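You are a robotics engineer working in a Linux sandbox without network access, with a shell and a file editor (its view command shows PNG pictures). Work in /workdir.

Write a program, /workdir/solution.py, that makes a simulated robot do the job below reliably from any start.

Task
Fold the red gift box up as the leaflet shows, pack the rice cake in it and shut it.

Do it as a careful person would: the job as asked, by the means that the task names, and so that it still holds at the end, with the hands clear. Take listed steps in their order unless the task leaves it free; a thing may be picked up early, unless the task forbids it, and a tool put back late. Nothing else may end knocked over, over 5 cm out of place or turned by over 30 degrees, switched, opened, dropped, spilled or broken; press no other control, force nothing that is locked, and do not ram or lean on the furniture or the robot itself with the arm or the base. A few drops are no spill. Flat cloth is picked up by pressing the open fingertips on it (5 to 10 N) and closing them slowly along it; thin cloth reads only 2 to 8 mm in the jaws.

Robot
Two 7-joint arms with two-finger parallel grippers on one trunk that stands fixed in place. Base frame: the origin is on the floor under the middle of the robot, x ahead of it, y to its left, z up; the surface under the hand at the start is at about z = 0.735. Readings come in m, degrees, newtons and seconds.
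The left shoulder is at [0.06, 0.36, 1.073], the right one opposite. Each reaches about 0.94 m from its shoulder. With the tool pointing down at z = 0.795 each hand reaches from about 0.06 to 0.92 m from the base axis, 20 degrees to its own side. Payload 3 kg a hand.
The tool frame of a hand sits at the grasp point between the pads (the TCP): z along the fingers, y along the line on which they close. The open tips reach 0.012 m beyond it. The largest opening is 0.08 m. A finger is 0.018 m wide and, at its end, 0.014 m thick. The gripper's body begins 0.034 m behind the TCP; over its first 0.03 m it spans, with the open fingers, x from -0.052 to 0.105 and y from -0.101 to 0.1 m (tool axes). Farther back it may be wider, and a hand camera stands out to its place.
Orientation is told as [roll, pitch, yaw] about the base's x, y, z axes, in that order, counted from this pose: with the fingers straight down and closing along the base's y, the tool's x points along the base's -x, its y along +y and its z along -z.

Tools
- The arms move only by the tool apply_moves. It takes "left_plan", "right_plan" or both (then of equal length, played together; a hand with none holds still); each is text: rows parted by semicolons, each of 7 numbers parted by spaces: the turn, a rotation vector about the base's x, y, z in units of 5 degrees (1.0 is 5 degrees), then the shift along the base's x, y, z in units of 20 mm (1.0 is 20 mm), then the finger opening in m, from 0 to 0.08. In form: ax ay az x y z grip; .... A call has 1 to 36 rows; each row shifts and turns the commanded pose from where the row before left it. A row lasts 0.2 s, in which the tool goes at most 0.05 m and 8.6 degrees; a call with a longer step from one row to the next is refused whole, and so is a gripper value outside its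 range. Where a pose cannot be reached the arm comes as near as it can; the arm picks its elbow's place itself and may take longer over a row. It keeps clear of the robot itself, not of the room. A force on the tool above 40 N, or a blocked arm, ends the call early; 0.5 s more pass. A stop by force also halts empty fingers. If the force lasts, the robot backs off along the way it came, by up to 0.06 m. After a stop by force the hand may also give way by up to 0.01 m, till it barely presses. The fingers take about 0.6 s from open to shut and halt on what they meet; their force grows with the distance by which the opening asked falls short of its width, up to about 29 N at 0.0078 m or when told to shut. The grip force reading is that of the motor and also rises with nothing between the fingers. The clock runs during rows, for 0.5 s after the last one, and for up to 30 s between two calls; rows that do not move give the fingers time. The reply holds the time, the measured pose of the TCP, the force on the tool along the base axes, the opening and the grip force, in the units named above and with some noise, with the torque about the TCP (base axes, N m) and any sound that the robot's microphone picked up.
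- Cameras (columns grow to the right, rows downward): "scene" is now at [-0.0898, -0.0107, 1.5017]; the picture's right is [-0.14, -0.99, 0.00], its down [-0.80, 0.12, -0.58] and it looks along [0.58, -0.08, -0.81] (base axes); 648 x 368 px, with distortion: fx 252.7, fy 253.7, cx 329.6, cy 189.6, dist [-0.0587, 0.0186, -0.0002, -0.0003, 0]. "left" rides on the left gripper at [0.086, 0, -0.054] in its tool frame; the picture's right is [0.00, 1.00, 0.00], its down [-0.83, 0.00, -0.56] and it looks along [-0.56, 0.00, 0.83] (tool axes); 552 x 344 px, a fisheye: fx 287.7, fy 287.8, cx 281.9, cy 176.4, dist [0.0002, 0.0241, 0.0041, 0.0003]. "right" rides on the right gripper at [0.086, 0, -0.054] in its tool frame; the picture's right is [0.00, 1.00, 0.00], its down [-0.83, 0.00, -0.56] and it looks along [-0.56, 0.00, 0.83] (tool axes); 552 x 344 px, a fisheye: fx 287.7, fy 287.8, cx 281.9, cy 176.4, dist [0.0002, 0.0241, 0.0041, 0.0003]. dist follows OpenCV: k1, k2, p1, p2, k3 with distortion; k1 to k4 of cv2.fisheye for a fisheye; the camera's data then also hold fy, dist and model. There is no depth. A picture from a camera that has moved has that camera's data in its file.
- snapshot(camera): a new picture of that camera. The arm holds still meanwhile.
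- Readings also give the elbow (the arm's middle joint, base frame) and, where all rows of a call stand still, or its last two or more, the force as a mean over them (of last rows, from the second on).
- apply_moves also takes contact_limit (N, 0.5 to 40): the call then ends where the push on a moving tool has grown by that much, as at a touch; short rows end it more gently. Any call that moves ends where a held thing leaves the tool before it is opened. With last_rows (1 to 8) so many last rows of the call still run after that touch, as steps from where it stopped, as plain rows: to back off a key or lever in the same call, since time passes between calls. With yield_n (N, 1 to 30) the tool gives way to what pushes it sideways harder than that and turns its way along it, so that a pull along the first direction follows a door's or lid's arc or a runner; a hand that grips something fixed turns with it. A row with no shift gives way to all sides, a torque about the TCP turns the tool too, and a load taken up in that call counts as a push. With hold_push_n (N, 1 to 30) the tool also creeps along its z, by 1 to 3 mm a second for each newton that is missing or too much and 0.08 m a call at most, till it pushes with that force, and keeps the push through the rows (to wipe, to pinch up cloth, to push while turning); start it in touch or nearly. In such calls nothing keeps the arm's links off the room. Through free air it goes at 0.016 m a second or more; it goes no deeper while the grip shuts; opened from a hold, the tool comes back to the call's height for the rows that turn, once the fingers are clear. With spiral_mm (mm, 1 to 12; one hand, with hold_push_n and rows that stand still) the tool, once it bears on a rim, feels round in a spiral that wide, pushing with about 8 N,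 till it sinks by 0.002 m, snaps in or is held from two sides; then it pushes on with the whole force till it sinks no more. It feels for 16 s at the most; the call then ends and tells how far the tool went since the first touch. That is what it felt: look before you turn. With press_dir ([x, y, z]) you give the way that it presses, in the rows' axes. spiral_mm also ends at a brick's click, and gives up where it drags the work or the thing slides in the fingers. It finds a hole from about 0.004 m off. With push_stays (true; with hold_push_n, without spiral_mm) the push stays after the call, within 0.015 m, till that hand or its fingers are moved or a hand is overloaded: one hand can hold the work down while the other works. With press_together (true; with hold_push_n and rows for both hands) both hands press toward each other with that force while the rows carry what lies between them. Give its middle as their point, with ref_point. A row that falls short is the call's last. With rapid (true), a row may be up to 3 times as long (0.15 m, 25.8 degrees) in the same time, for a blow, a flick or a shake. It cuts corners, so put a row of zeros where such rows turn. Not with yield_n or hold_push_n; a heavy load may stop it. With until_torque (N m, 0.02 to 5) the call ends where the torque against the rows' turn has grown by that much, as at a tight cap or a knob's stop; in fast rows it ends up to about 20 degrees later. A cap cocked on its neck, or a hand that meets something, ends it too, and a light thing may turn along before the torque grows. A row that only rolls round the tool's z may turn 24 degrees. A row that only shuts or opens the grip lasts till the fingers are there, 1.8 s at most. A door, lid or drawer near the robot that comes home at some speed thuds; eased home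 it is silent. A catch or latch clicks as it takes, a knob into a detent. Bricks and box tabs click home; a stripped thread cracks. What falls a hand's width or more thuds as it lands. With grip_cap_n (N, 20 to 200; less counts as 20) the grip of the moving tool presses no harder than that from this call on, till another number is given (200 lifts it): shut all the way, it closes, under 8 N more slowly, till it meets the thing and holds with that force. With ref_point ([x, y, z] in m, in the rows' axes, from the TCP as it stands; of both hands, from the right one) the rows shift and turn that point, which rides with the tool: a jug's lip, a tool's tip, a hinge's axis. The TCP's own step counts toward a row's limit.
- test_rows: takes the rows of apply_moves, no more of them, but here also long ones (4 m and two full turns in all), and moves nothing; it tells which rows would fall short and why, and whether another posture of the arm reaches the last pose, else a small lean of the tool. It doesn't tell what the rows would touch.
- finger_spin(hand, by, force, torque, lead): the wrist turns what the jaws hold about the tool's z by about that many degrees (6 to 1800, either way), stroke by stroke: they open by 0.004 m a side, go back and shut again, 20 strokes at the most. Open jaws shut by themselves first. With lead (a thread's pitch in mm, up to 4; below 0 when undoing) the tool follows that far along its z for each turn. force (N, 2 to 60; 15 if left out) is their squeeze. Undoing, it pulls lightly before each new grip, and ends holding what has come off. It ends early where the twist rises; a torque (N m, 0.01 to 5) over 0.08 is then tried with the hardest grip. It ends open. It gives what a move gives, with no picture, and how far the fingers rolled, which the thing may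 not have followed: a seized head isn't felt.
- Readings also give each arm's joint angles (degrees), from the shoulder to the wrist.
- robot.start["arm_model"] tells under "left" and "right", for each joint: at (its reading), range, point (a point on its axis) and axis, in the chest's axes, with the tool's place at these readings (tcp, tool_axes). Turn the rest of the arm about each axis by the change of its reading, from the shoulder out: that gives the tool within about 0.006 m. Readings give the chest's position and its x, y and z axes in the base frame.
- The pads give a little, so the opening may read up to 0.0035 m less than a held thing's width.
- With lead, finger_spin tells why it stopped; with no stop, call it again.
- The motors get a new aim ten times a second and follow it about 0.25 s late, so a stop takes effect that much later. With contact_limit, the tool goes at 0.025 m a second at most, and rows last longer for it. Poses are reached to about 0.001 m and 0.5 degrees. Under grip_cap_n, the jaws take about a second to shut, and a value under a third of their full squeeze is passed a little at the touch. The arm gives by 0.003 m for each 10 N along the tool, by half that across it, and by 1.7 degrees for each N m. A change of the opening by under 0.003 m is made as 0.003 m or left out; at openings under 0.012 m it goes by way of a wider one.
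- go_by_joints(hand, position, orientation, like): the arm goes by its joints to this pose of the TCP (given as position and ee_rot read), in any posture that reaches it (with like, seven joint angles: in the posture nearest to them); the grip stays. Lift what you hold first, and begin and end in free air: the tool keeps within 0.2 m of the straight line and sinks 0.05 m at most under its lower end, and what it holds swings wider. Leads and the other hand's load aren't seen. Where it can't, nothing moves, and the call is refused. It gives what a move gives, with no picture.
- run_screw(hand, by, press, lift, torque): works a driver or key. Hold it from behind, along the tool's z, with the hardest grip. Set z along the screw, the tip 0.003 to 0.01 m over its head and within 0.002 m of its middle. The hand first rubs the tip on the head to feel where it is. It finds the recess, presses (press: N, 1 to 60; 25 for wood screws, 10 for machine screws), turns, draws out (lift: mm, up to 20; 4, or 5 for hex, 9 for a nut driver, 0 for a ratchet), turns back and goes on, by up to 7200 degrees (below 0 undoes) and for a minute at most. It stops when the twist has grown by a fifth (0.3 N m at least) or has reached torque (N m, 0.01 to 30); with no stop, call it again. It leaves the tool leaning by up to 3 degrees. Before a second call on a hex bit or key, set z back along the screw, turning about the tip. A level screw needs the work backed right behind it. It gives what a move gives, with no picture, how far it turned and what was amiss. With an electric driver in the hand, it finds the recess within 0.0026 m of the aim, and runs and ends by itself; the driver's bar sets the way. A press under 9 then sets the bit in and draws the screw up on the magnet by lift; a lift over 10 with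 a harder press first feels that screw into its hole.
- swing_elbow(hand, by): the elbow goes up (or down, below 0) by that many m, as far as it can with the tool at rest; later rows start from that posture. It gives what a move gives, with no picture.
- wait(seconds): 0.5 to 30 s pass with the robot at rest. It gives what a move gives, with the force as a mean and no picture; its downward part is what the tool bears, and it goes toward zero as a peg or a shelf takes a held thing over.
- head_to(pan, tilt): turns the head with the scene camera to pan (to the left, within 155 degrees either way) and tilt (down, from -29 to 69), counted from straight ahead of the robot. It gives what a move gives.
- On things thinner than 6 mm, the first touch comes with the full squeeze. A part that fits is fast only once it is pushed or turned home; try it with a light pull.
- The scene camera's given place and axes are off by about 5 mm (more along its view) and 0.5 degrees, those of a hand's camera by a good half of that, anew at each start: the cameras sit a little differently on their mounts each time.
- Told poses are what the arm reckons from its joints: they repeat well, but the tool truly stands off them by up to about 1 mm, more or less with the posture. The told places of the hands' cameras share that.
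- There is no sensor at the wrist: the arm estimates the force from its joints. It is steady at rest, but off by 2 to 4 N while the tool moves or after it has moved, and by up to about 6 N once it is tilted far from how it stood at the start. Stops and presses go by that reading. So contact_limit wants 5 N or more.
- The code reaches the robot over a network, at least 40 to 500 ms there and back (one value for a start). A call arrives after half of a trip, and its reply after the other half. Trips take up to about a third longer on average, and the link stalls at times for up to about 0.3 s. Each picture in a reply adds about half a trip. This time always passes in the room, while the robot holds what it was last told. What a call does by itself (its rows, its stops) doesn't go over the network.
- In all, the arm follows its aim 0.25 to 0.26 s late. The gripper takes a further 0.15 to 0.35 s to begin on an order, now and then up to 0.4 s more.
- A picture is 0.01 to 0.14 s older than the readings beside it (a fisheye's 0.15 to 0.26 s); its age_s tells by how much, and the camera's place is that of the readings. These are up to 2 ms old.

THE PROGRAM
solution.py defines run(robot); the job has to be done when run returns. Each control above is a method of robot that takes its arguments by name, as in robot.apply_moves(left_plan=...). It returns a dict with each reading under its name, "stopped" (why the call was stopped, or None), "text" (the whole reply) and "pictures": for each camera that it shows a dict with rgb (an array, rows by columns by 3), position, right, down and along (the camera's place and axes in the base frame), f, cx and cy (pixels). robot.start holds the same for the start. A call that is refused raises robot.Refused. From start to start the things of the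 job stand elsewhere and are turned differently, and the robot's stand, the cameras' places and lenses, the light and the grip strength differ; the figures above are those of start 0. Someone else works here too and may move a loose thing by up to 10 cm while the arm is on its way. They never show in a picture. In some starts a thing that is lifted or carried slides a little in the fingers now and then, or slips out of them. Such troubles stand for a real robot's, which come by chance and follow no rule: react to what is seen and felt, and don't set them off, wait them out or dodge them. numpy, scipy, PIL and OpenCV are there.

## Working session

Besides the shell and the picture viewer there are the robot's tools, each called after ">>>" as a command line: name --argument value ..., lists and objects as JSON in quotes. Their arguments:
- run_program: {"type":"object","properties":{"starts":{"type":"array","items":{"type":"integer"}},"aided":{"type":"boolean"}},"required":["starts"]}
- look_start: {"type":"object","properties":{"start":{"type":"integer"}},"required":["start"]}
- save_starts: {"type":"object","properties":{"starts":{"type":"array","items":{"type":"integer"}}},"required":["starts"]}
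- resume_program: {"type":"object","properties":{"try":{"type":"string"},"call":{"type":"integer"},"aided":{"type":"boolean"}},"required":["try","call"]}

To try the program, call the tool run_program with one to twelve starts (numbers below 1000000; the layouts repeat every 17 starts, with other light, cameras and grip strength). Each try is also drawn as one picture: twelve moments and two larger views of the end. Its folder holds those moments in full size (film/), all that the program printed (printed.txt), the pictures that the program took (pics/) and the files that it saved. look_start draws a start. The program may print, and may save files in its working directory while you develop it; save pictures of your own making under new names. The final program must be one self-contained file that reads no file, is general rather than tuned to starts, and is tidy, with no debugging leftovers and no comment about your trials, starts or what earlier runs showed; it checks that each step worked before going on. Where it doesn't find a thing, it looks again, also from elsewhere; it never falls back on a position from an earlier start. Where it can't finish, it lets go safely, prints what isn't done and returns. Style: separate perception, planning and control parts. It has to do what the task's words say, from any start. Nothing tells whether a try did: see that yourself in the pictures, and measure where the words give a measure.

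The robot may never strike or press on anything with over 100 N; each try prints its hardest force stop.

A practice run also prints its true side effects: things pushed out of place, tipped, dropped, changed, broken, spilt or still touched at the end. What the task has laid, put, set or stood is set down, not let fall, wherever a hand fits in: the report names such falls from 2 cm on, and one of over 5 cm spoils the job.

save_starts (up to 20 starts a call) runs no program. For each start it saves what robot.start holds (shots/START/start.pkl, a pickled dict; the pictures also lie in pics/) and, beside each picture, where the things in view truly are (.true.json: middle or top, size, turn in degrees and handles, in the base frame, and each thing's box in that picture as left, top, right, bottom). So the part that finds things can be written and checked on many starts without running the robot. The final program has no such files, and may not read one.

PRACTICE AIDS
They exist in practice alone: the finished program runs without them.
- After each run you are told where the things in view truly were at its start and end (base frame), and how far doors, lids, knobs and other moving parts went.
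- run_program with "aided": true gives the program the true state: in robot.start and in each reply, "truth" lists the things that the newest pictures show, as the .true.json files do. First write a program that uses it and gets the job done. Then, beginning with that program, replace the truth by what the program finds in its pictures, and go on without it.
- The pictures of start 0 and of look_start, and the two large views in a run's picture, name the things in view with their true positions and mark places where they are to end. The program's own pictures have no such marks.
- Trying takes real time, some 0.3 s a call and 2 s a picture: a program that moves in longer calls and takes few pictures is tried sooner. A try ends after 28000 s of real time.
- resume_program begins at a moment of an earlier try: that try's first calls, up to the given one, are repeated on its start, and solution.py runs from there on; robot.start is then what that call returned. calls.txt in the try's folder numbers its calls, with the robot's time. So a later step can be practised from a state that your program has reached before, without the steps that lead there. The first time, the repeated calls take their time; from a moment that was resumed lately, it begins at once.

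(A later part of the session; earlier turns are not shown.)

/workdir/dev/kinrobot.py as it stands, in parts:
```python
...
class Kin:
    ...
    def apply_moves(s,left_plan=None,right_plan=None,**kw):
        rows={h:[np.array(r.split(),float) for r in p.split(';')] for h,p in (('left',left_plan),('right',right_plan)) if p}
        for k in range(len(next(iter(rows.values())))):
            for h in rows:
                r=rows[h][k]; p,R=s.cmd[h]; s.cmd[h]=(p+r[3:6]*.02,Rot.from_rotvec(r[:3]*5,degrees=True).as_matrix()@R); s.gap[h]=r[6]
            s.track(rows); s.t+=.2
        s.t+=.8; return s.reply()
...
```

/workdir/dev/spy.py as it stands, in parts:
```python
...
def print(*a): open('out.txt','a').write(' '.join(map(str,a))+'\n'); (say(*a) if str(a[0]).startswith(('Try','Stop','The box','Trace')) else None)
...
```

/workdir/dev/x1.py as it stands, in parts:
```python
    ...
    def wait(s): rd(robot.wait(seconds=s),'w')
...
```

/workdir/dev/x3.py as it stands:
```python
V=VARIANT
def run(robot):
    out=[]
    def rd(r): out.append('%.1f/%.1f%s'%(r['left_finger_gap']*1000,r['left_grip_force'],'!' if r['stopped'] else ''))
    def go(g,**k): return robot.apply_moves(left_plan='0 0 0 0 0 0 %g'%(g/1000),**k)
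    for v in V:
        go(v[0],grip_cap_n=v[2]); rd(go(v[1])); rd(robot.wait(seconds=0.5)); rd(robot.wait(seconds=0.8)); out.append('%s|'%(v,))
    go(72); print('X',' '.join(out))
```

>>> run_program --starts '[14,31,48,10,4]' --aided true

```text
start 14: the program ran to its end; ended at 45 s after 21 calls; force stops 0; side effects: gift roll broken; picture: runs/041_start14/film.png
truly, at the start (base frame, m): red gift box middle [0.383, -0.075, 0.745], turned -89.0 degrees; rice cake middle [0.549, 0.181, 0.765], turned -161.0 degrees; red gift box inside top [0.387, -0.075, 0.747], turned -89.0 degrees; red gift box right lid wing middle [0.534, -0.181, 0.745], turned to 0.0 degrees (shut 90.0, open 0.0); red gift box right back ear middle [0.458, -0.189, 0.745], turned to 0.0 degrees (shut 90.0, open 0.0); red gift box right inner wall middle [0.385, -0.267, 0.745], turned to -0.0 degrees (shut 90.0, open 0.0); red gift box right wall top middle [0.384, -0.235, 0.745], turned to -0.0 degrees (shut 90.0, open 0.0); red gift box right outer wall middle [0.384, -0.203, 0.745], turned to 0.0 degrees (shut 90.0, open 0.0); gift box leaflet middle [0.746, -0.071, 0.877], turned -89.0 degrees; red gift box lid middle [0.533, -0.073, 0.745], turned to -0.0 degrees (shut 90.0, open 0.0); red gift box tuck flap middle [0.604, -0.072, 0.745], turned to -0.0 degrees (shut 90.0, open 0.0); gift box work board middle [0.568, -0.073, 0.739], turned -89.0 degrees; red gift box left lid wing middle [0.532, 0.035, 0.745], turned to 0.0 degrees (shut 90.0, open 0.0); red gift box left back ear middle [0.456, 0.041, 0.745], turned to 0.0 degrees (shut 90.0, open 0.0); red gift box left inner wall middle [0.381, 0.118, 0.745], turned to -0.0 degrees (shut 90.0, open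 0.0); red gift box back wall middle [0.459, -0.074, 0.745], turned to -0.0 degrees (shut 90.0, open 0.0)
truly, at the end (base frame, m): red gift box middle [0.383, -0.075, 0.745], turned -89.0 degrees; rice cake middle [0.552, 0.183, 0.765], turned -161.0 degrees; red gift box inside top [0.387, -0.075, 0.747], turned -89.0 degrees; red gift box left lid wing middle [0.532, 0.035, 0.745], turned to 0.0 degrees (shut 90.0, open 0.0); red gift box left back ear middle [0.456, 0.041, 0.745], turned to 0.0 degrees (shut 90.0, open 0.0); red gift box left inner wall middle [0.381, 0.118, 0.745], turned to -0.0 degrees (shut 90.0, open 0.0); red gift box left wall top middle [0.381, 0.086, 0.745], turned to -0.0 degrees (shut 90.0, open 0.0); red gift box left outer wall middle [0.381, 0.053, 0.745], turned to 0.0 degrees (shut 90.0, open 0.0); red gift box lid middle [0.533, -0.073, 0.745], turned to -0.0 degrees (shut 90.0, open 0.0); gift box work board middle [0.568, -0.073, 0.739], turned -89.0 degrees; red gift box tuck flap middle [0.604, -0.072, 0.745], turned to -0.0 degrees (shut 90.0, open 0.0); red gift box back wall middle [0.459, -0.074, 0.745], turned to -0.0 degrees (shut 90.0, open 0.0); red gift box left front ear middle [0.307, 0.04, 0.745], turned to -0.0 degrees (shut 90.0, open 0.0); red gift box right lid wing middle [0.534, -0.181, 0.745], turned to 0.0 degrees (shut 90.0, open 0.0); red gift box right back ear middle [0.458, -0.189, 0.745], turned to 0.0 degrees (shut 90.0, open 0.0); red gift box right inner wall middle [0.385, -0.267, 0.745], turned to -0.0 degrees (shut 90.0, open 0.0)
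truly, parts that move: red gift box right lid wing turns from 90 (shut) to 0 (open) degrees: 0 at the start, 0 to 0 on the way, 0 at the end; red gift box right back ear turns from 90 (shut) to 0 (open) degrees: 0 at the start, 0 to 0 on the way, 0 at the end; red gift box right inner wall turns from 90 (shut) to 0 (open) degrees: -0 at the start, -0 to -0 on the way, -0 at the end; red gift box right wall top turns from 90 (shut) to 0 (open) degrees: -0 at the start, -0 to -0 on the way, -0 at the end; red gift box right outer wall turns from 90 (shut) to 0 (open) degrees: 0 at the start, 0 to 0 on the way, 0 at the end; red gift box lid turns from 90 (shut) to 0 (open) degrees: -0 at the start, -0 to -0 on the way, -0 at the end; red gift box tuck flap turns from 90 (shut) to 0 (open) degrees: -0 at the start, -0 to -0 on the way, -0 at the end; red gift box left lid wing turns from 90 (shut) to 0 (open) degrees: 0 at the start, 0 to 0 on the way, 0 at the end
X 38.8/3.0[-3,5,t0] 39.0/3.2[-4,9,t15] 38.8/3.2[-3,11,t14] | 35.9/7.9![-3,5,t1] 35.9/8.0[-4,5,t1] 35.9/7.8[-4,5,t1] | 34.4/2.0![-2,5,t1] 34.4/2.2[-2,13,t12] |

start 31: the program ran to its end; ended at 45 s after 20 calls; force stops 0; side effects: gift roll broken; picture: runs/041_start31/film.png
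truly, at the start (base frame, m): red gift box middle [0.383, -0.075, 0.745], turned -89.0 degrees; rice cake middle [0.549, 0.181, 0.765], turned -161.0 degrees; red gift box inside top [0.387, -0.075, 0.747], turned -89.0 degrees; gift box leaflet middle [0.746, -0.071, 0.877], turned -89.0 degrees; red gift box right lid wing middle [0.534, -0.181, 0.745], turned to 0.0 degrees (shut 90.0, open 0.0); red gift box left lid wing middle [0.532, 0.035, 0.745], turned to 0.0 degrees (shut 90.0, open 0.0); red gift box left inner wall middle [0.381, 0.118, 0.745], turned to -0.0 degrees (shut 90.0, open 0.0); red gift box left back ear middle [0.456, 0.041, 0.745], turned to 0.0 degrees (shut 90.0, open 0.0); red gift box right back ear middle [0.458, -0.189, 0.745], turned to 0.0 degrees (shut 90.0, open 0.0); red gift box left wall top middle [0.381, 0.086, 0.745], turned to -0.0 degrees (shut 90.0, open 0.0); red gift box tuck flap middle [0.604, -0.072, 0.745], turned to -0.0 degrees (shut 90.0, open 0.0); red gift box left outer wall middle [0.381, 0.053, 0.745], turned to 0.0 degrees (shut 90.0, open 0.0); gift box work board middle [0.568, -0.073, 0.739], turned -89.0 degrees; red gift box lid middle [0.533, -0.073, 0.745], turned to -0.0 degrees (shut 90.0, open 0.0); red gift box right inner wall middle [0.385, -0.267, 0.745], turned to -0.0 degrees (shut 90.0, open 0.0); red gift box right wall top middle [0.384, -0.235, 0.745], turned to -0.0 degrees (shut 90.0, open 0.0)
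truly, at the end (base frame, m): red gift box middle [0.383, -0.075, 0.745], turned -89.0 degrees; rice cake middle [0.562, 0.121, 0.76], turned -161.0 degrees; red gift box inside top [0.387, -0.075, 0.747], turned -89.0 degrees; red gift box left lid wing middle [0.532, 0.035, 0.745], turned to 0.0 degrees (shut 90.0, open 0.0); red gift box left back ear middle [0.456, 0.041, 0.745], turned to 0.0 degrees (shut 90.0, open 0.0); red gift box left inner wall middle [0.381, 0.118, 0.745], turned to -0.0 degrees (shut 90.0, open 0.0); red gift box left wall top middle [0.381, 0.086, 0.745], turned to -0.0 degrees (shut 90.0, open 0.0); red gift box left outer wall middle [0.381, 0.053, 0.745], turned to 0.0 degrees (shut 90.0, open 0.0); gift box work board middle [0.568, -0.073, 0.739], turned -89.0 degrees; red gift box lid middle [0.533, -0.073, 0.745], turned to -0.0 degrees (shut 90.0, open 0.0); red gift box tuck flap middle [0.604, -0.072, 0.745], turned to -0.0 degrees (shut 90.0, open 0.0); red gift box back wall middle [0.459, -0.074, 0.745], turned to -0.0 degrees (shut 90.0, open 0.0); gift box leaflet middle [0.746, -0.071, 0.877], turned -89.0 degrees; red gift box left front ear middle [0.307, 0.04, 0.745], turned to -0.0 degrees (shut 90.0, open 0.0); red gift box right lid wing middle [0.534, -0.181, 0.745], turned to 0.0 degrees (shut 90.0, open 0.0); red gift box front wall middle [0.307, -0.075, 0.745], turned to 0.0 degrees (shut 90.0, open 0.0)
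truly, parts that move: red gift box right lid wing turns from 90 (shut) to 0 (open) degrees: 0 at the start, 0 to 0 on the way, 0 at the end; red gift box left lid wing turns from 90 (shut) to 0 (open) degrees: 0 at the start, 0 to 0 on the way, 0 at the end; red gift box left inner wall turns from 90 (shut) to 0 (open) degrees: -0 at the start, -0 to -0 on the way, -0 at the end; red gift box left back ear turns from 90 (shut) to 0 (open) degrees: 0 at the start, 0 to 0 on the way, 0 at the end; red gift box right back ear turns from 90 (shut) to 0 (open) degrees: 0 at the start, 0 to 0 on the way, 0 at the end; red gift box left wall top turns from 90 (shut) to 0 (open) degrees: -0 at the start, -0 to -0 on the way, -0 at the end; red gift box tuck flap turns from 90 (shut) to 0 (open) degrees: -0 at the start, -0 to -0 on the way, -0 at the end; red gift box left outer wall turns from 90 (shut) to 0 (open) degrees: 0 at the start, 0 to 0 on the way, 0 at the end
X 39.1/5.1[-4,5,t0] 39.1/4.2[-4,8,t16] 38.0/0.1![-11,29,t0] | 38.3/5.0[-3,1,t1] 38.3/5.2[-3,3,t10] 38.3/4.9[-3,3,t10] | 36.5/9.0[-3,5,t1] 36.5/9.1[-4,5,t1] |

start 48: the program ran to its end; ended at 40 s after 19 calls; force stops 0; side effects: none; picture: runs/041_start48/film.png
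truly, at the start (base frame, m): red gift box middle [0.383, -0.075, 0.745], turned -89.0 degrees; rice cake middle [0.549, 0.181, 0.765], turned -161.0 degrees; red gift box inside top [0.387, -0.075, 0.747], turned -89.0 degrees; gift box leaflet middle [0.746, -0.071, 0.877], turned -89.0 degrees; red gift box right lid wing middle [0.534, -0.181, 0.745], turned to 0.0 degrees (shut 90.0, open 0.0); red gift box left inner wall middle [0.381, 0.118, 0.745], turned to -0.0 degrees (shut 90.0, open 0.0); red gift box left lid wing middle [0.532, 0.035, 0.745], turned to 0.0 degrees (shut 90.0, open 0.0); red gift box right back ear middle [0.458, -0.189, 0.745], turned to 0.0 degrees (shut 90.0, open 0.0); red gift box left back ear middle [0.456, 0.041, 0.745], turned to 0.0 degrees (shut 90.0, open 0.0); red gift box left wall top middle [0.381, 0.086, 0.745], turned to -0.0 degrees (shut 90.0, open 0.0); red gift box tuck flap middle [0.604, -0.073, 0.745], turned to -0.0 degrees (shut 90.0, open 0.0); gift box work board middle [0.568, -0.073, 0.739], turned -89.0 degrees; red gift box lid middle [0.533, -0.073, 0.745], turned to -0.0 degrees (shut 90.0, open 0.0); red gift box left outer wall middle [0.381, 0.053, 0.745], turned to 0.0 degrees (shut 90.0, open 0.0); red gift box right inner wall middle [0.384, -0.268, 0.745], turned to -0.0 degrees (shut 90.0, open 0.0); red gift box right wall top middle [0.384, -0.236, 0.745], turned to -0.0 degrees (shut 90.0, open 0.0)
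truly, at the end (base frame, m): red gift box middle [0.383, -0.075, 0.745], turned -89.0 degrees; rice cake middle [0.549, 0.183, 0.765], turned -159.0 degrees; red gift box inside top [0.387, -0.075, 0.747], turned -89.0 degrees; red gift box left lid wing middle [0.532, 0.035, 0.745], turned to 0.0 degrees (shut 90.0, open 0.0); red gift box left back ear middle [0.456, 0.041, 0.745], turned to 0.0 degrees (shut 90.0, open 0.0); red gift box left inner wall middle [0.381, 0.118, 0.745], turned to -0.0 degrees (shut 90.0, open 0.0); red gift box left wall top middle [0.381, 0.086, 0.745], turned to -0.0 degrees (shut 90.0, open 0.0); red gift box left outer wall middle [0.381, 0.053, 0.745], turned to 0.0 degrees (shut 90.0, open 0.0); red gift box lid middle [0.533, -0.073, 0.745], turned to -0.0 degrees (shut 90.0, open 0.0); gift box work board middle [0.568, -0.073, 0.739], turned -89.0 degrees; red gift box tuck flap middle [0.604, -0.073, 0.745], turned to -0.0 degrees (shut 90.0, open 0.0); red gift box back wall middle [0.459, -0.074, 0.745], turned to -0.0 degrees (shut 90.0, open 0.0); red gift box left front ear middle [0.307, 0.04, 0.745], turned to -0.0 degrees (shut 90.0, open 0.0); gift box leaflet middle [0.746, -0.071, 0.877], turned -89.0 degrees; red gift box front wall middle [0.307, -0.075, 0.745], turned to 0.0 degrees (shut 90.0, open 0.0); red gift box right lid wing middle [0.534, -0.182, 0.745], turned to 0.0 degrees (shut 90.0, open 0.0)
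truly, parts that move: red gift box right lid wing turns from 90 (shut) to 0 (open) degrees: 0 at the start, 0 to 0 on the way, 0 at the end; red gift box left inner wall turns from 90 (shut) to 0 (open) degrees: -0 at the start, -0 to -0 on the way, -0 at the end; red gift box left lid wing turns from 90 (shut) to 0 (open) degrees: 0 at the start, 0 to 0 on the way, 0 at the end; red gift box right back ear turns from 90 (shut) to 0 (open) degrees: 0 at the start, 0 to 0 on the way, 0 at the end; red gift box left back ear turns from 90 (shut) to 0 (open) degrees: 0 at the start, 0 to 0 on the way, 0 at the end; red gift box left wall top turns from 90 (shut) to 0 (open) degrees: -0 at the start, -0 to -0 on the way, -0 at the end; red gift box tuck flap turns from 90 (shut) to 0 (open) degrees: -0 at the start, -0 to -0 on the way, -0 at the end; red gift box lid turns from 90 (shut) to 0 (open) degrees: -0 at the start, -0 to -0 on the way, -0 at the end
X 38.9/3.5[-3,4,t0] 38.9/3.3[-3,9,t16] 38.9/4.1[-4,9,t16] | 38.1/4.4[-3,5,t0] 38.1/4.7[-3,9,t14] 38.1/3.7[-3,10,t16] | 36.1/7.8[-4,5,t0] 36.1/8.2[-3,6,t0] |

start 10: the program ran to its end; ended at 46 s after 21 calls; force stops 1, the hardest at 40 N; side effects: none; picture: runs/041_start10/film.png
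truly, at the start (base frame, m): red gift box middle [0.385, -0.126, 0.745], turned -89.0 degrees; rice cake middle [0.511, 0.109, 0.765], turned -166.0 degrees; red gift box inside top [0.389, -0.126, 0.747], turned -89.0 degrees; red gift box right back ear middle [0.462, -0.239, 0.745], turned to 0.0 degrees (shut 90.0, open 0.0); red gift box right lid wing middle [0.538, -0.23, 0.745], turned to 0.0 degrees (shut 90.0, open 0.0); red gift box right wall top middle [0.389, -0.287, 0.745], turned to -0.0 degrees (shut 90.0, open 0.0); red gift box right outer wall middle [0.388, -0.254, 0.745], turned to 0.0 degrees (shut 90.0, open 0.0); red gift box right inner wall middle [0.39, -0.319, 0.745], turned to -0.0 degrees (shut 90.0, open 0.0); red gift box back wall middle [0.461, -0.124, 0.745], turned to -0.0 degrees (shut 90.0, open 0.0); red gift box lid middle [0.535, -0.122, 0.745], turned to -0.0 degrees (shut 90.0, open 0.0); gift box work board middle [0.57, -0.121, 0.739], turned -89.0 degrees; red gift box right front ear middle [0.313, -0.243, 0.745], turned to -0.0 degrees (shut 90.0, open 0.0); red gift box tuck flap middle [0.606, -0.12, 0.745], turned to -0.0 degrees (shut 90.0, open 0.0); gift box leaflet middle [0.748, -0.117, 0.877], turned -89.0 degrees; red gift box front wall middle [0.309, -0.128, 0.745], turned to 0.0 degrees (shut 90.0, open 0.0); red gift box left lid wing middle [0.532, -0.014, 0.745], turned to 0.0 degrees (shut 90.0, open 0.0)
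truly, at the end (base frame, m): red gift box middle [0.383, -0.126, 0.745], turned -88.0 degrees; rice cake middle [0.51, 0.111, 0.765], turned -166.0 degrees; red gift box inside top [0.387, -0.126, 0.747], turned -88.0 degrees; red gift box left lid wing middle [0.529, -0.012, 0.745], turned to 0.0 degrees (shut 90.0, open 0.0); red gift box left back ear middle [0.453, -0.008, 0.745], turned to 0.0 degrees (shut 90.0, open 0.0); red gift box left inner wall middle [0.375, 0.066, 0.745], turned to -0.0 degrees (shut 90.0, open 0.0); red gift box left wall top middle [0.376, 0.034, 0.746], turned to -0.0 degrees (shut 90.0, open 0.0); red gift box left outer wall middle [0.378, 0.001, 0.745], turned to 0.0 degrees (shut 90.0, open 0.0); red gift box lid middle [0.534, -0.12, 0.745], turned to -0.0 degrees (shut 90.0, open 0.0); red gift box back wall middle [0.459, -0.123, 0.745], turned to 0.0 degrees (shut 90.0, open 0.0); red gift box left front ear middle [0.304, -0.015, 0.745], turned to 0.0 degrees (shut 90.0, open 0.0); gift box work board middle [0.57, -0.121, 0.739], turned -89.0 degrees; red gift box tuck flap middle [0.604, -0.117, 0.745], turned to -0.0 degrees (shut 90.0, open 0.0); red gift box front wall middle [0.308, -0.13, 0.745], turned to -0.0 degrees (shut 90.0, open 0.0); red gift box right back ear middle [0.462, -0.238, 0.745], turned to 0.0 degrees (shut 90.0, open 0.0); red gift box right lid wing middle [0.538, -0.228, 0.745], turned to 0.0 degrees (shut 90.0, open 0.0)
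truly, parts that move: red gift box right back ear turns from 90 (shut) to 0 (open) degrees: 0 at the start, 0 to 0 on the way, 0 at the end; red gift box right lid wing turns from 90 (shut) to 0 (open) degrees: 0 at the start, 0 to 0 on the way, 0 at the end; red gift box right wall top turns from 90 (shut) to 0 (open) degrees: -0 at the start, -0 to -0 on the way, -0 at the end; red gift box right outer wall turns from 90 (shut) to 0 (open) degrees: 0 at the start, 0 to 0 on the way, 0 at the end; red gift box right inner wall turns from 90 (shut) to 0 (open) degrees: -0 at the start, -0 to -0 on the way, -0 at the end; red gift box back wall turns from 90 (shut) to 0 (open) degrees: -0 at the start, -0 to -0 on the way, 0 at the end; red gift box lid turns from 90 (shut) to 0 (open) degrees: -0 at the start, -0 to -0 on the way, -0 at the end; red gift box right front ear turns from 90 (shut) to 0 (open) degrees: -0 at the start, -0 to -0 on the way, -0 at the end
X 39.4/2.6[-3,5,t0] 39.4/3.1[-4,10,t16] 39.3/2.5[-3,12,t14] | 38.1/1.9![-2,5,t0] 38.1/1.6[-3,11,t15] 37.1/0.6[-2,25,t0] | 35.6/4.4[-3,5,t0] 35.6/4.1[-3,6,t0] |

start 4: the program ran to its end; ended at 44 s after 20 calls; force stops 0; side effects: none; picture: runs/041_start4/film.png
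truly, at the start (base frame, m): red gift box middle [0.376, -0.14, 0.745], turned -86.0 degrees; rice cake middle [0.486, 0.136, 0.765], turned -11.0 degrees; red gift box inside top [0.38, -0.14, 0.747], turned -86.0 degrees; red gift box right inner wall middle [0.387, -0.333, 0.745], turned to -0.0 degrees (shut 90.0, open 0.0); red gift box right back ear middle [0.457, -0.25, 0.745], turned to 0.0 degrees (shut 90.0, open 0.0); red gift box right lid wing middle [0.532, -0.239, 0.745], turned to 0.0 degrees (shut 90.0, open 0.0); red gift box right wall top middle [0.385, -0.301, 0.745], turned to -0.0 degrees (shut 90.0, open 0.0); red gift box right outer wall middle [0.383, -0.268, 0.745], turned to 0.0 degrees (shut 90.0, open 0.0); gift box leaflet middle [0.739, -0.118, 0.877], turned -86.0 degrees; red gift box left lid wing middle [0.519, -0.023, 0.745], turned to 0.0 degrees (shut 90.0, open 0.0); red gift box right front ear middle [0.308, -0.26, 0.745], turned to -0.0 degrees (shut 90.0, open 0.0); red gift box lid middle [0.526, -0.131, 0.745], turned to -0.0 degrees (shut 90.0, open 0.0); red gift box back wall middle [0.452, -0.136, 0.745], turned to -0.0 degrees (shut 90.0, open 0.0); gift box work board middle [0.56, -0.129, 0.739], turned -86.0 degrees; red gift box tuck flap middle [0.596, -0.127, 0.745], turned to -0.0 degrees (shut 90.0, open 0.0); red gift box left back ear middle [0.443, -0.021, 0.745], turned to 0.0 degrees (shut 90.0, open 0.0)
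truly, at the end (base frame, m): red gift box middle [0.376, -0.14, 0.745], turned -86.0 degrees; rice cake middle [0.429, 0.289, 0.756], turned 18.0 degrees; red gift box inside top [0.38, -0.14, 0.747], turned -86.0 degrees; red gift box left inner wall middle [0.364, 0.052, 0.745], turned to -0.0 degrees (shut 90.0, open 0.0); red gift box left wall top middle [0.366, 0.02, 0.745], turned to -0.0 degrees (shut 90.0, open 0.0); red gift box left outer wall middle [0.368, -0.013, 0.745], turned to 0.0 degrees (shut 90.0, open 0.0); red gift box left back ear middle [0.443, -0.021, 0.745], turned to 0.0 degrees (shut 90.0, open 0.0); red gift box left lid wing middle [0.519, -0.023, 0.745], turned to 0.0 degrees (shut 90.0, open 0.0); red gift box right inner wall middle [0.387, -0.333, 0.745], turned to -0.0 degrees (shut 90.0, open 0.0); red gift box right back ear middle [0.457, -0.251, 0.745], turned to 0.0 degrees (shut 90.0, open 0.0); red gift box right lid wing middle [0.532, -0.239, 0.745], turned to 0.0 degrees (shut 90.0, open 0.0); red gift box left front ear middle [0.294, -0.03, 0.745], turned to -0.0 degrees (shut 90.0, open 0.0); red gift box right wall top middle [0.385, -0.301, 0.745], turned to -0.0 degrees (shut 90.0, open 0.0); red gift box right outer wall middle [0.383, -0.268, 0.745], turned to 0.0 degrees (shut 90.0, open 0.0); red gift box right front ear middle [0.308, -0.26, 0.745], turned to 0.0 degrees (shut 90.0, open 0.0); red gift box lid middle [0.526, -0.131, 0.745], turned to -0.0 degrees (shut 90.0, open 0.0)
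truly, parts that move: red gift box right inner wall turns from 90 (shut) to 0 (open) degrees: -0 at the start, -0 to -0 on the way, -0 at the end; red gift box right back ear turns from 90 (shut) to 0 (open) degrees: 0 at the start, 0 to 0 on the way, 0 at the end; red gift box right lid wing turns from 90 (shut) to 0 (open) degrees: 0 at the start, 0 to 0 on the way, 0 at the end; red gift box right wall top turns from 90 (shut) to 0 (open) degrees: -0 at the start, -0 to -0 on the way, -0 at the end; red gift box right outer wall turns from 90 (shut) to 0 (open) degrees: 0 at the start, 0 to 0 on the way, 0 at the end; red gift box left lid wing turns from 90 (shut) to 0 (open) degrees: 0 at the start, 0 to 0 on the way, 0 at the end; red gift box right front ear turns from 90 (shut) to 0 (open) degrees: -0 at the start, -0 to -0 on the way, 0 at the end; red gift box lid turns from 90 (shut) to 0 (open) degrees: -0 at the start, -0 to -0 on the way, -0 at the end
X 38.9/3.7[-3,5,t0] 38.9/3.3[-3,11,t16] 38.1/0.0![83,35,t0] | 38.1/4.3[-3,5,t0] 38.1/4.1[-3,7,t9] 38.1/4.0[-3,7,t9] | 35.9/7.9[-3,5,t0] 35.9/8.0[-3,5,t0] |
```

```bash
cd /workdir; sed -n 5,14p runs/041_start10/out.txt | cut -c1-200; sed 's/VARIANT/[(72,36.7,200),(72,36.7,200),(66,36.7,200),(60,36.7,200),(72,36.7,200),(66,36,200),(72,36,200)]/' dev/x3.py > solution.py
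```

```text
7  t=19 d[-1.  0.] y1 t0 |  | l[ 1. -1. -2.] g39.3/2 r[-2.  2.  0.] g80.0/0 
8  t=21 d[-1.  0.] y1 t0 |  | l[ 0. -1.  1.] g72.4/0 r[-2.  2.  0.] g80.0/0 
9 over_cake t=22 d[-1.  0.] y1 t0 |  | l[ 1.  0. -0.] g72.4/0 r[-2.  2.  0.] g80.0/0 
10  t=24 d[-1.  0.] y1 t0 |  | l[ 0. -1. -0.] g72.4/0 r[-3.  2.  1.] g80.0/0 
12  t=27 d[-1.  0.] y1 t0 |  | l[ 2. -1.  0.] g38.1/2 r[-3.  2.  1.] g80.0/0 STOP stopped in row 3 (left hand): the held thing left the tool; the commanded pose is now the measured one
13  t=29 d[-1.  0.] y1 t0 |  | l[ 1.  1. -1.] g38.1/2 r[-2.  3.  1.] g80.0/0 
14  t=34 d[-2.  0.] y1 t0 |  | l[ 1. -1.  0.] g37.1/1 r[-1.  2. -0.] g80.0/0 
16  t=37 d[-2.  0.] y1 t0 |  | l[-1. -1.  1.] g71.9/0 r[-1.  1. -0.] g80.0/0 STOP stopped in row 3 (left hand): the force on the tool passed its limit at 40 N (the readings are from after the 
17 over_cake t=38 d[-2.  0.] y1 t0 |  | l[ 1. -1. -1.] g71.9/0 r[-2.  2. -0.] g80.0/0 
18  t=40 d[-2.  0.] y1 t0 |  | l[-0.  1.  1.] g71.9/0 r[-3.  1.  0.] g80.0/0 
```

>>> resume_program --try "038_start14" --call 4

```text
start 14: the program ran to its end; ended at 53 s after 29 calls; force stops 0; side effects: gift roll broken; picture: runs/042_start14/film.png
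truly, at the start (base frame, m): red gift box middle [0.383, -0.075, 0.745], turned -89.0 degrees; rice cake middle [0.549, 0.181, 0.765], turned -161.0 degrees; red gift box inside top [0.387, -0.075, 0.747], turned -89.0 degrees; red gift box right lid wing middle [0.534, -0.181, 0.745], turned to 0.0 degrees (shut 90.0, open 0.0); red gift box right back ear middle [0.458, -0.189, 0.745], turned to 0.0 degrees (shut 90.0, open 0.0); red gift box right inner wall middle [0.385, -0.267, 0.745], turned to -0.0 degrees (shut 90.0, open 0.0); red gift box right wall top middle [0.384, -0.235, 0.745], turned to -0.0 degrees (shut 90.0, open 0.0); red gift box right outer wall middle [0.384, -0.203, 0.745], turned to 0.0 degrees (shut 90.0, open 0.0); gift box leaflet middle [0.746, -0.071, 0.877], turned -89.0 degrees; red gift box lid middle [0.533, -0.073, 0.745], turned to -0.0 degrees (shut 90.0, open 0.0); red gift box tuck flap middle [0.604, -0.072, 0.745], turned to -0.0 degrees (shut 90.0, open 0.0); gift box work board middle [0.568, -0.073, 0.739], turned -89.0 degrees; red gift box left lid wing middle [0.532, 0.035, 0.745], turned to 0.0 degrees (shut 90.0, open 0.0); red gift box left back ear middle [0.456, 0.041, 0.745], turned to 0.0 degrees (shut 90.0, open 0.0); red gift box left inner wall middle [0.381, 0.118, 0.745], turned to -0.0 degrees (shut 90.0, open 0.0); red gift box back wall middle [0.459, -0.074, 0.745], turned to -0.0 degrees (shut 90.0, open 0.0)
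truly, at the end (base frame, m): red gift box middle [0.383, -0.075, 0.745], turned -89.0 degrees; rice cake middle [0.548, 0.182, 0.765], turned -161.0 degrees; red gift box inside top [0.387, -0.075, 0.747], turned -89.0 degrees; red gift box left lid wing middle [0.532, 0.035, 0.745], turned to 0.0 degrees (shut 90.0, open 0.0); red gift box left back ear middle [0.456, 0.041, 0.745], turned to 0.0 degrees (shut 90.0, open 0.0); red gift box left inner wall middle [0.381, 0.118, 0.745], turned to 0.0 degrees (shut 90.0, open 0.0); red gift box left wall top middle [0.381, 0.086, 0.745], turned to -0.0 degrees (shut 90.0, open 0.0); red gift box left outer wall middle [0.381, 0.053, 0.745], turned to 0.0 degrees (shut 90.0, open 0.0); red gift box lid middle [0.533, -0.073, 0.745], turned to -0.0 degrees (shut 90.0, open 0.0); gift box work board middle [0.568, -0.073, 0.739], turned -89.0 degrees; red gift box tuck flap middle [0.604, -0.072, 0.745], turned to -0.0 degrees (shut 90.0, open 0.0); red gift box back wall middle [0.459, -0.074, 0.745], turned to -0.0 degrees (shut 90.0, open 0.0); red gift box left front ear middle [0.307, 0.04, 0.745], turned to -0.0 degrees (shut 90.0, open 0.0); red gift box right lid wing middle [0.534, -0.181, 0.745], turned to 0.0 degrees (shut 90.0, open 0.0); red gift box right back ear middle [0.458, -0.189, 0.745], turned to 0.0 degrees (shut 90.0, open 0.0); red gift box right inner wall middle [0.385, -0.267, 0.745], turned to 0.0 degrees (shut 90.0, open 0.0)
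truly, parts that move: red gift box right lid wing turns from 90 (shut) to 0 (open) degrees: 0 at the start, 0 to 0 on the way, 0 at the end; red gift box right back ear turns from 90 (shut) to 0 (open) degrees: 0 at the start, 0 to 0 on the way, 0 at the end; red gift box right inner wall turns from 90 (shut) to 0 (open) degrees: -0 at the start, -0 to -0 on the way, 0 at the end; red gift box right wall top turns from 90 (shut) to 0 (open) degrees: -0 at the start, -0 to -0 on the way, -0 at the end; red gift box right outer wall turns from 90 (shut) to 0 (open) degrees: 0 at the start, 0 to 0 on the way, 0 at the end; red gift box lid turns from 90 (shut) to 0 (open) degrees: -0 at the start, -0 to -0 on the way, -0 at the end; red gift box tuck flap turns from 90 (shut) to 0 (open) degrees: -0 at the start, -0 to -0 on the way, -0 at the end; red gift box left lid wing turns from 90 (shut) to 0 (open) degrees: 0 at the start, 0 to 0 on the way, 0 at the end
X 30.6/14.4! 36.9/2.1 36.9/1.4 (72, 36.7, 200)| 35.7/2.1! 35.7/2.2 35.7/2.2 (72, 36.7, 200)| 35.2/2.6! 35.0/3.0 35.0/2.2 (66, 36.7, 200)| 35.3/2.7! 35.3/2.4 35.3/2.5 (60, 36.7, 200)| 36.7/1.6! 36.7/1.3 36.7/1.7 (72, 36.7, 200)| 36.1/1.8 36.1/1.8 36.1/2.0 (66, 36, 200)| 30.2/14.9! 36.1/0.8 36.1/1.6 (72, 36, 200)|
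```

```bash
cd /workdir; cat > solution.py <<'E'
def run(robot):
    out=[]
    def rd(r): out.append('%.1f/%.1f%s'%(r['left_finger_gap']*1000,r['left_grip_force'],'!' if r['stopped'] else ''))
    def go(g,t=0,**k): return robot.apply_moves(left_plan=';'.join(['0 0 %g 0 0 0 %g'%(t/15,g/1000)]*(3 if t else 1)),**k)
    for i in range(3):
        go(72); go(72,22*(-1)**i); rd(go(34.2)); rd(robot.wait(seconds=0.5)); rd(robot.wait(seconds=0.8)); out.append('|')
    go(72); print('X',' '.join(out))
E
```

```text
(no output)
```

>>> resume_program --try "038_start14" --call 4

```text
start 14: the program ran to its end; ended at 35 s after 16 calls; force stops 0; side effects: none; picture: runs/043_start14/film.png
truly, at the start (base frame, m): red gift box middle [0.383, -0.075, 0.745], turned -89.0 degrees; rice cake middle [0.549, 0.181, 0.765], turned -161.0 degrees; red gift box inside top [0.387, -0.075, 0.747], turned -89.0 degrees; red gift box right lid wing middle [0.534, -0.181, 0.745], turned to 0.0 degrees (shut 90.0, open 0.0); red gift box right back ear middle [0.458, -0.189, 0.745], turned to 0.0 degrees (shut 90.0, open 0.0); red gift box right inner wall middle [0.385, -0.267, 0.745], turned to -0.0 degrees (shut 90.0, open 0.0); red gift box right wall top middle [0.384, -0.235, 0.745], turned to -0.0 degrees (shut 90.0, open 0.0); red gift box right outer wall middle [0.384, -0.203, 0.745], turned to 0.0 degrees (shut 90.0, open 0.0); gift box leaflet middle [0.746, -0.071, 0.877], turned -89.0 degrees; red gift box lid middle [0.533, -0.073, 0.745], turned to -0.0 degrees (shut 90.0, open 0.0); red gift box tuck flap middle [0.604, -0.072, 0.745], turned to -0.0 degrees (shut 90.0, open 0.0); gift box work board middle [0.568, -0.073, 0.739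], turned -89.0 degrees; red gift box left lid wing middle [0.532, 0.035, 0.745], turned to 0.0 degrees (shut 90.0, open 0.0); red gift box left back ear middle [0.456, 0.041, 0.745], turned to 0.0 degrees (shut 90.0, open 0.0); red gift box left inner wall middle [0.381, 0.118, 0.745], turned to -0.0 degrees (shut 90.0, open 0.0); red gift box back wall middle [0.459, -0.074, 0.745], turned to -0.0 degrees (shut 90.0, open 0.0)
truly, at the end (base frame, m): red gift box middle [0.383, -0.075, 0.745], turned -89.0 degrees; rice cake middle [0.552, 0.184, 0.765], turned -138.0 degrees; red gift box inside top [0.387, -0.074, 0.747], turned -89.0 degrees; red gift box left lid wing middle [0.532, 0.035, 0.745], turned to 0.0 degrees (shut 90.0, open 0.0); red gift box left back ear middle [0.456, 0.041, 0.745], turned to 0.0 degrees (shut 90.0, open 0.0); red gift box left inner wall middle [0.381, 0.118, 0.745], turned to -0.0 degrees (shut 90.0, open 0.0); red gift box left wall top middle [0.381, 0.086, 0.745], turned to -0.0 degrees (shut 90.0, open 0.0); red gift box left outer wall middle [0.381, 0.053, 0.745], turned to 0.0 degrees (shut 90.0, open 0.0); red gift box lid middle [0.533, -0.073, 0.745], turned to -0.0 degrees (shut 90.0, open 0.0); gift box work board middle [0.568, -0.073, 0.739], turned -89.0 degrees; red gift box tuck flap middle [0.604, -0.072, 0.745], turned to -0.0 degrees (shut 90.0, open 0.0); red gift box back wall middle [0.459, -0.074, 0.745], turned to -0.0 degrees (shut 90.0, open 0.0); red gift box left front ear middle [0.307, 0.04, 0.745], turned to -0.0 degrees (shut 90.0, open 0.0); red gift box right lid wing middle [0.534, -0.181, 0.745], turned to 0.0 degrees (shut 90.0, open 0.0); red gift box right back ear middle [0.458, -0.189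, 0.745], turned to 0.0 degrees (shut 90.0, open 0.0); red gift box right inner wall middle [0.385, -0.267, 0.745], turned to -0.0 degrees (shut 90.0, open 0.0)
truly, parts that move: red gift box right lid wing turns from 90 (shut) to 0 (open) degrees: 0 at the start, 0 to 0 on the way, 0 at the end; red gift box right back ear turns from 90 (shut) to 0 (open) degrees: 0 at the start, 0 to 0 on the way, 0 at the end; red gift box right inner wall turns from 90 (shut) to 0 (open) degrees: -0 at the start, -0 to -0 on the way, -0 at the end; red gift box right wall top turns from 90 (shut) to 0 (open) degrees: -0 at the start, -0 to -0 on the way, -0 at the end; red gift box right outer wall turns from 90 (shut) to 0 (open) degrees: 0 at the start, 0 to 0 on the way, 0 at the end; red gift box lid turns from 90 (shut) to 0 (open) degrees: -0 at the start, -0 to -0 on the way, -0 at the end; red gift box tuck flap turns from 90 (shut) to 0 (open) degrees: -0 at the start, -0 to -0 on the way, -0 at the end; red gift box left lid wing turns from 90 (shut) to 0 (open) degrees: 0 at the start, 0 to 0 on the way, 0 at the end
X 35.9/7.9 35.3/8.7 35.3/9.1 | 33.8/9.9! 33.8/9.3 33.8/9.7 | 35.3/5.5 35.2/6.0 35.2/5.4 |
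```

```bash
cd /workdir; cat > solution.py <<'E'
def run(robot):
    out=[]
    def rd(r): out.append('%.1f/%.1f%s@%.1f'%(r['left_finger_gap']*1000,r['left_grip_force'],'!' if r['stopped'] else '',r['time_s']))
    def go(g,t=0,**k): return robot.apply_moves(left_plan=';'.join(['0 0 %g 0 0 0 %g'%(t/20,g/1000)]*(4 if t else 1)),**k)
    for i in range(7):
        go(80); rd(go(80,31*(-1)**i)); rd(go(34.2)); rd(robot.wait(seconds=0.6)); out.append('|')
    go(72); print('X',' '.join(out))
E
```

```text
(no output)
```

>>> resume_program --try "038_start14" --call 4

```text
start 14: the program ran to its end; ended at 59 s after 29 calls; force stops 0; side effects: gift roll broken; picture: runs/044_start14/film.png
truly, at the start (base frame, m): red gift box middle [0.383, -0.075, 0.745], turned -89.0 degrees; rice cake middle [0.549, 0.181, 0.765], turned -161.0 degrees; red gift box inside top [0.387, -0.075, 0.747], turned -89.0 degrees; red gift box right lid wing middle [0.534, -0.181, 0.745], turned to 0.0 degrees (shut 90.0, open 0.0); red gift box right back ear middle [0.458, -0.189, 0.745], turned to 0.0 degrees (shut 90.0, open 0.0); red gift box right inner wall middle [0.385, -0.267, 0.745], turned to -0.0 degrees (shut 90.0, open 0.0); red gift box right wall top middle [0.384, -0.235, 0.745], turned to -0.0 degrees (shut 90.0, open 0.0); red gift box right outer wall middle [0.384, -0.203, 0.745], turned to 0.0 degrees (shut 90.0, open 0.0); gift box leaflet middle [0.746, -0.071, 0.877], turned -89.0 degrees; red gift box lid middle [0.533, -0.073, 0.745], turned to -0.0 degrees (shut 90.0, open 0.0); red gift box tuck flap middle [0.604, -0.072, 0.745], turned to -0.0 degrees (shut 90.0, open 0.0); gift box work board middle [0.568, -0.073,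 0.739], turned -89.0 degrees; red gift box left lid wing middle [0.532, 0.035, 0.745], turned to 0.0 degrees (shut 90.0, open 0.0); red gift box left back ear middle [0.456, 0.041, 0.745], turned to 0.0 degrees (shut 90.0, open 0.0); red gift box left inner wall middle [0.381, 0.118, 0.745], turned to -0.0 degrees (shut 90.0, open 0.0); red gift box back wall middle [0.459, -0.074, 0.745], turned to -0.0 degrees (shut 90.0, open 0.0)
truly, at the end (base frame, m): red gift box middle [0.383, -0.075, 0.745], turned -89.0 degrees; rice cake middle [0.548, 0.177, 0.765], turned -130.0 degrees; red gift box inside top [0.387, -0.075, 0.747], turned -89.0 degrees; red gift box left lid wing middle [0.532, 0.035, 0.745], turned to 0.0 degrees (shut 90.0, open 0.0); red gift box left back ear middle [0.456, 0.041, 0.745], turned to 0.0 degrees (shut 90.0, open 0.0); red gift box left inner wall middle [0.381, 0.118, 0.745], turned to -0.0 degrees (shut 90.0, open 0.0); red gift box left wall top middle [0.381, 0.086, 0.745], turned to -0.0 degrees (shut 90.0, open 0.0); red gift box left outer wall middle [0.381, 0.053, 0.745], turned to 0.0 degrees (shut 90.0, open 0.0); red gift box lid middle [0.533, -0.073, 0.745], turned to -0.0 degrees (shut 90.0, open 0.0); gift box work board middle [0.568, -0.073, 0.739], turned -89.0 degrees; red gift box tuck flap middle [0.604, -0.072, 0.745], turned to -0.0 degrees (shut 90.0, open 0.0); red gift box back wall middle [0.459, -0.074, 0.745], turned to -0.0 degrees (shut 90.0, open 0.0); red gift box left front ear middle [0.307, 0.04, 0.745], turned to -0.0 degrees (shut 90.0, open 0.0); red gift box right lid wing middle [0.534, -0.181, 0.745], turned to 0.0 degrees (shut 90.0, open 0.0); red gift box right back ear middle [0.458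, -0.189, 0.745], turned to 0.0 degrees (shut 90.0, open 0.0); red gift box right inner wall middle [0.385, -0.267, 0.745], turned to 0.0 degrees (shut 90.0, open 0.0)
truly, parts that move: red gift box right lid wing turns from 90 (shut) to 0 (open) degrees: 0 at the start, 0 to 0 on the way, 0 at the end; red gift box right back ear turns from 90 (shut) to 0 (open) degrees: 0 at the start, 0 to 0 on the way, 0 at the end; red gift box right inner wall turns from 90 (shut) to 0 (open) degrees: -0 at the start, -0 to -0 on the way, 0 at the end; red gift box right wall top turns from 90 (shut) to 0 (open) degrees: -0 at the start, -0 to -0 on the way, -0 at the end; red gift box right outer wall turns from 90 (shut) to 0 (open) degrees: 0 at the start, 0 to 0 on the way, 0 at the end; red gift box lid turns from 90 (shut) to 0 (open) degrees: -0 at the start, -0 to -0 on the way, -0 at the end; red gift box tuck flap turns from 90 (shut) to 0 (open) degrees: -0 at the start, -0 to -0 on the way, -0 at the end; red gift box left lid wing turns from 90 (shut) to 0 (open) degrees: 0 at the start, 0 to 0 on the way, 0 at the end
X 80.0/0.1@16.8 34.4/8.3!@18.9 34.4/8.1@20.2 | 80.0/0.1@23.2 35.0/6.0@24.9 35.0/6.6@26.2 | 79.6/0.0@29.3 35.2/2.1!@31.6 35.3/11.4@32.9 | 80.0/0.1@36.1 33.4/3.2@37.6 33.3/2.9@38.9 | 80.0/0.1@41.9 34.0/3.6!@43.5 33.8/2.2@44.9 | 80.0/0.1@48.1 33.4/2.9!@49.6 33.3/2.2@50.9 | 80.0/0.1@53.9 34.6/2.2!@56.2 34.6/1.6@57.5 |
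```

```bash
cd /workdir; cat > solution.py <<'E'
def run(robot):
    out=[]
    def rd(r): out.append('%.1f/%.1f%s@%.1f z%.4f yaw%.0f'%(r['left_finger_gap']*1000,r['left_grip_force'],'!' if r['stopped'] else '',r['time_s'],r['left_position'][2],r['left_ee_rot'][2]))
    def go(g,t=0,**k): return robot.apply_moves(left_plan='0 0 0 0 0 0 %g'%(g/1000),**k)
    for by in (-30,-100):
        go(60); r=robot.finger_spin(hand='left',by=by,force=7,lead=-1); rd(r); out.append(str([l for l in r['text'].split('\n') if not l.startswith(('left_','right_','chest','head','time','left j','right j'))])); rd(robot.wait(seconds=0.6)); rd(robot.wait(seconds=1.5)); out.append('|')
    go(72); print('X',' '.join(out))
E
```

```text
(no output)
```

>>> resume_program --try "038_start14" --call 4

```text
start 14: the program ran to its end; ended at 41 s after 9 calls; force stops 0; side effects: gift roll broken; picture: runs/045_start14/film.png
truly, at the start (base frame, m): red gift box middle [0.383, -0.075, 0.745], turned -89.0 degrees; rice cake middle [0.549, 0.181, 0.765], turned -161.0 degrees; red gift box inside top [0.387, -0.075, 0.747], turned -89.0 degrees; red gift box right lid wing middle [0.534, -0.181, 0.745], turned to 0.0 degrees (shut 90.0, open 0.0); red gift box right back ear middle [0.458, -0.189, 0.745], turned to 0.0 degrees (shut 90.0, open 0.0); red gift box right inner wall middle [0.385, -0.267, 0.745], turned to -0.0 degrees (shut 90.0, open 0.0); red gift box right wall top middle [0.384, -0.235, 0.745], turned to -0.0 degrees (shut 90.0, open 0.0); red gift box right outer wall middle [0.384, -0.203, 0.745], turned to 0.0 degrees (shut 90.0, open 0.0); gift box leaflet middle [0.746, -0.071, 0.877], turned -89.0 degrees; red gift box lid middle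 [0.533, -0.073, 0.745], turned to -0.0 degrees (shut 90.0, open 0.0); red gift box tuck flap middle [0.604, -0.072, 0.745], turned to -0.0 degrees (shut 90.0, open 0.0); gift box work board middle [0.568, -0.073, 0.739], turned -89.0 degrees; red gift box left lid wing middle [0.532, 0.035, 0.745], turned to 0.0 degrees (shut 90.0, open 0.0); red gift box left back ear middle [0.456, 0.041, 0.745], turned to 0.0 degrees (shut 90.0, open 0.0); red gift box left inner wall middle [0.381, 0.118, 0.745], turned to -0.0 degrees (shut 90.0, open 0.0); red gift box back wall middle [0.459, -0.074, 0.745], turned to -0.0 degrees (shut 90.0, open 0.0)
truly, at the end (base frame, m): red gift box middle [0.383, -0.075, 0.745], turned -89.0 degrees; rice cake middle [0.55, 0.179, 0.765], turned -31.0 degrees; red gift box inside top [0.387, -0.075, 0.747], turned -89.0 degrees; red gift box left lid wing middle [0.532, 0.035, 0.745], turned to 0.0 degrees (shut 90.0, open 0.0); red gift box left back ear middle [0.456, 0.041, 0.745], turned to 0.0 degrees (shut 90.0, open 0.0); red gift box left inner wall middle [0.381, 0.118, 0.745], turned to -0.0 degrees (shut 90.0, open 0.0); red gift box left wall top middle [0.381, 0.086, 0.745], turned to -0.0 degrees (shut 90.0, open 0.0); red gift box left outer wall middle [0.381, 0.053, 0.745], turned to 0.0 degrees (shut 90.0, open 0.0); red gift box lid middle [0.533, -0.073, 0.745], turned to -0.0 degrees (shut 90.0, open 0.0); gift box work board middle [0.568, -0.073, 0.739], turned -89.0 degrees; red gift box tuck flap middle [0.604, -0.072, 0.745], turned to -0.0 degrees (shut 90.0, open 0.0); red gift box back wall middle [0.459, -0.074, 0.745], turned to -0.0 degrees (shut 90.0, open 0.0); red gift box left front ear middle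 [0.307, 0.04, 0.745], turned to -0.0 degrees (shut 90.0, open 0.0); red gift box right lid wing middle [0.534, -0.181, 0.745], turned to 0.0 degrees (shut 90.0, open 0.0); red gift box right back ear middle [0.458, -0.189, 0.745], turned to 0.0 degrees (shut 90.0, open 0.0); red gift box right inner wall middle [0.385, -0.267, 0.745], turned to -0.0 degrees (shut 90.0, open 0.0)
truly, parts that move: red gift box right lid wing turns from 90 (shut) to 0 (open) degrees: 0 at the start, 0 to 0 on the way, 0 at the end; red gift box right back ear turns from 90 (shut) to 0 (open) degrees: 0 at the start, 0 to 0 on the way, 0 at the end; red gift box right inner wall turns from 90 (shut) to 0 (open) degrees: -0 at the start, -0 to -0 on the way, -0 at the end; red gift box right wall top turns from 90 (shut) to 0 (open) degrees: -0 at the start, -0 to -0 on the way, -0 at the end; red gift box right outer wall turns from 90 (shut) to 0 (open) degrees: 0 at the start, 0 to 0 on the way, 0 at the end; red gift box lid turns from 90 (shut) to 0 (open) degrees: -0 at the start, -0 to -0 on the way, -0 at the end; red gift box tuck flap turns from 90 (shut) to 0 (open) degrees: -0 at the start, -0 to -0 on the way, -0 at the end; red gift box left lid wing turns from 90 (shut) to 0 (open) degrees: 0 at the start, 0 to 0 on the way, 0 at the end
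X 45.2/0.0@21.5 z0.7718 yaw-131 ['fingers rolled: -30.0', 'strokes: 1'] 45.2/0.1@22.8 z0.7718 yaw-131 45.2/0.2@24.9 z0.7718 yaw-131 | 39.0/0.0@36.1 z0.7734 yaw-31 ['fingers rolled: -100.0', 'strokes: 2'] 39.0/0.1@37.4 z0.7733 yaw-31 39.0/0.0@39.6 z0.7733 yaw-31 |
```

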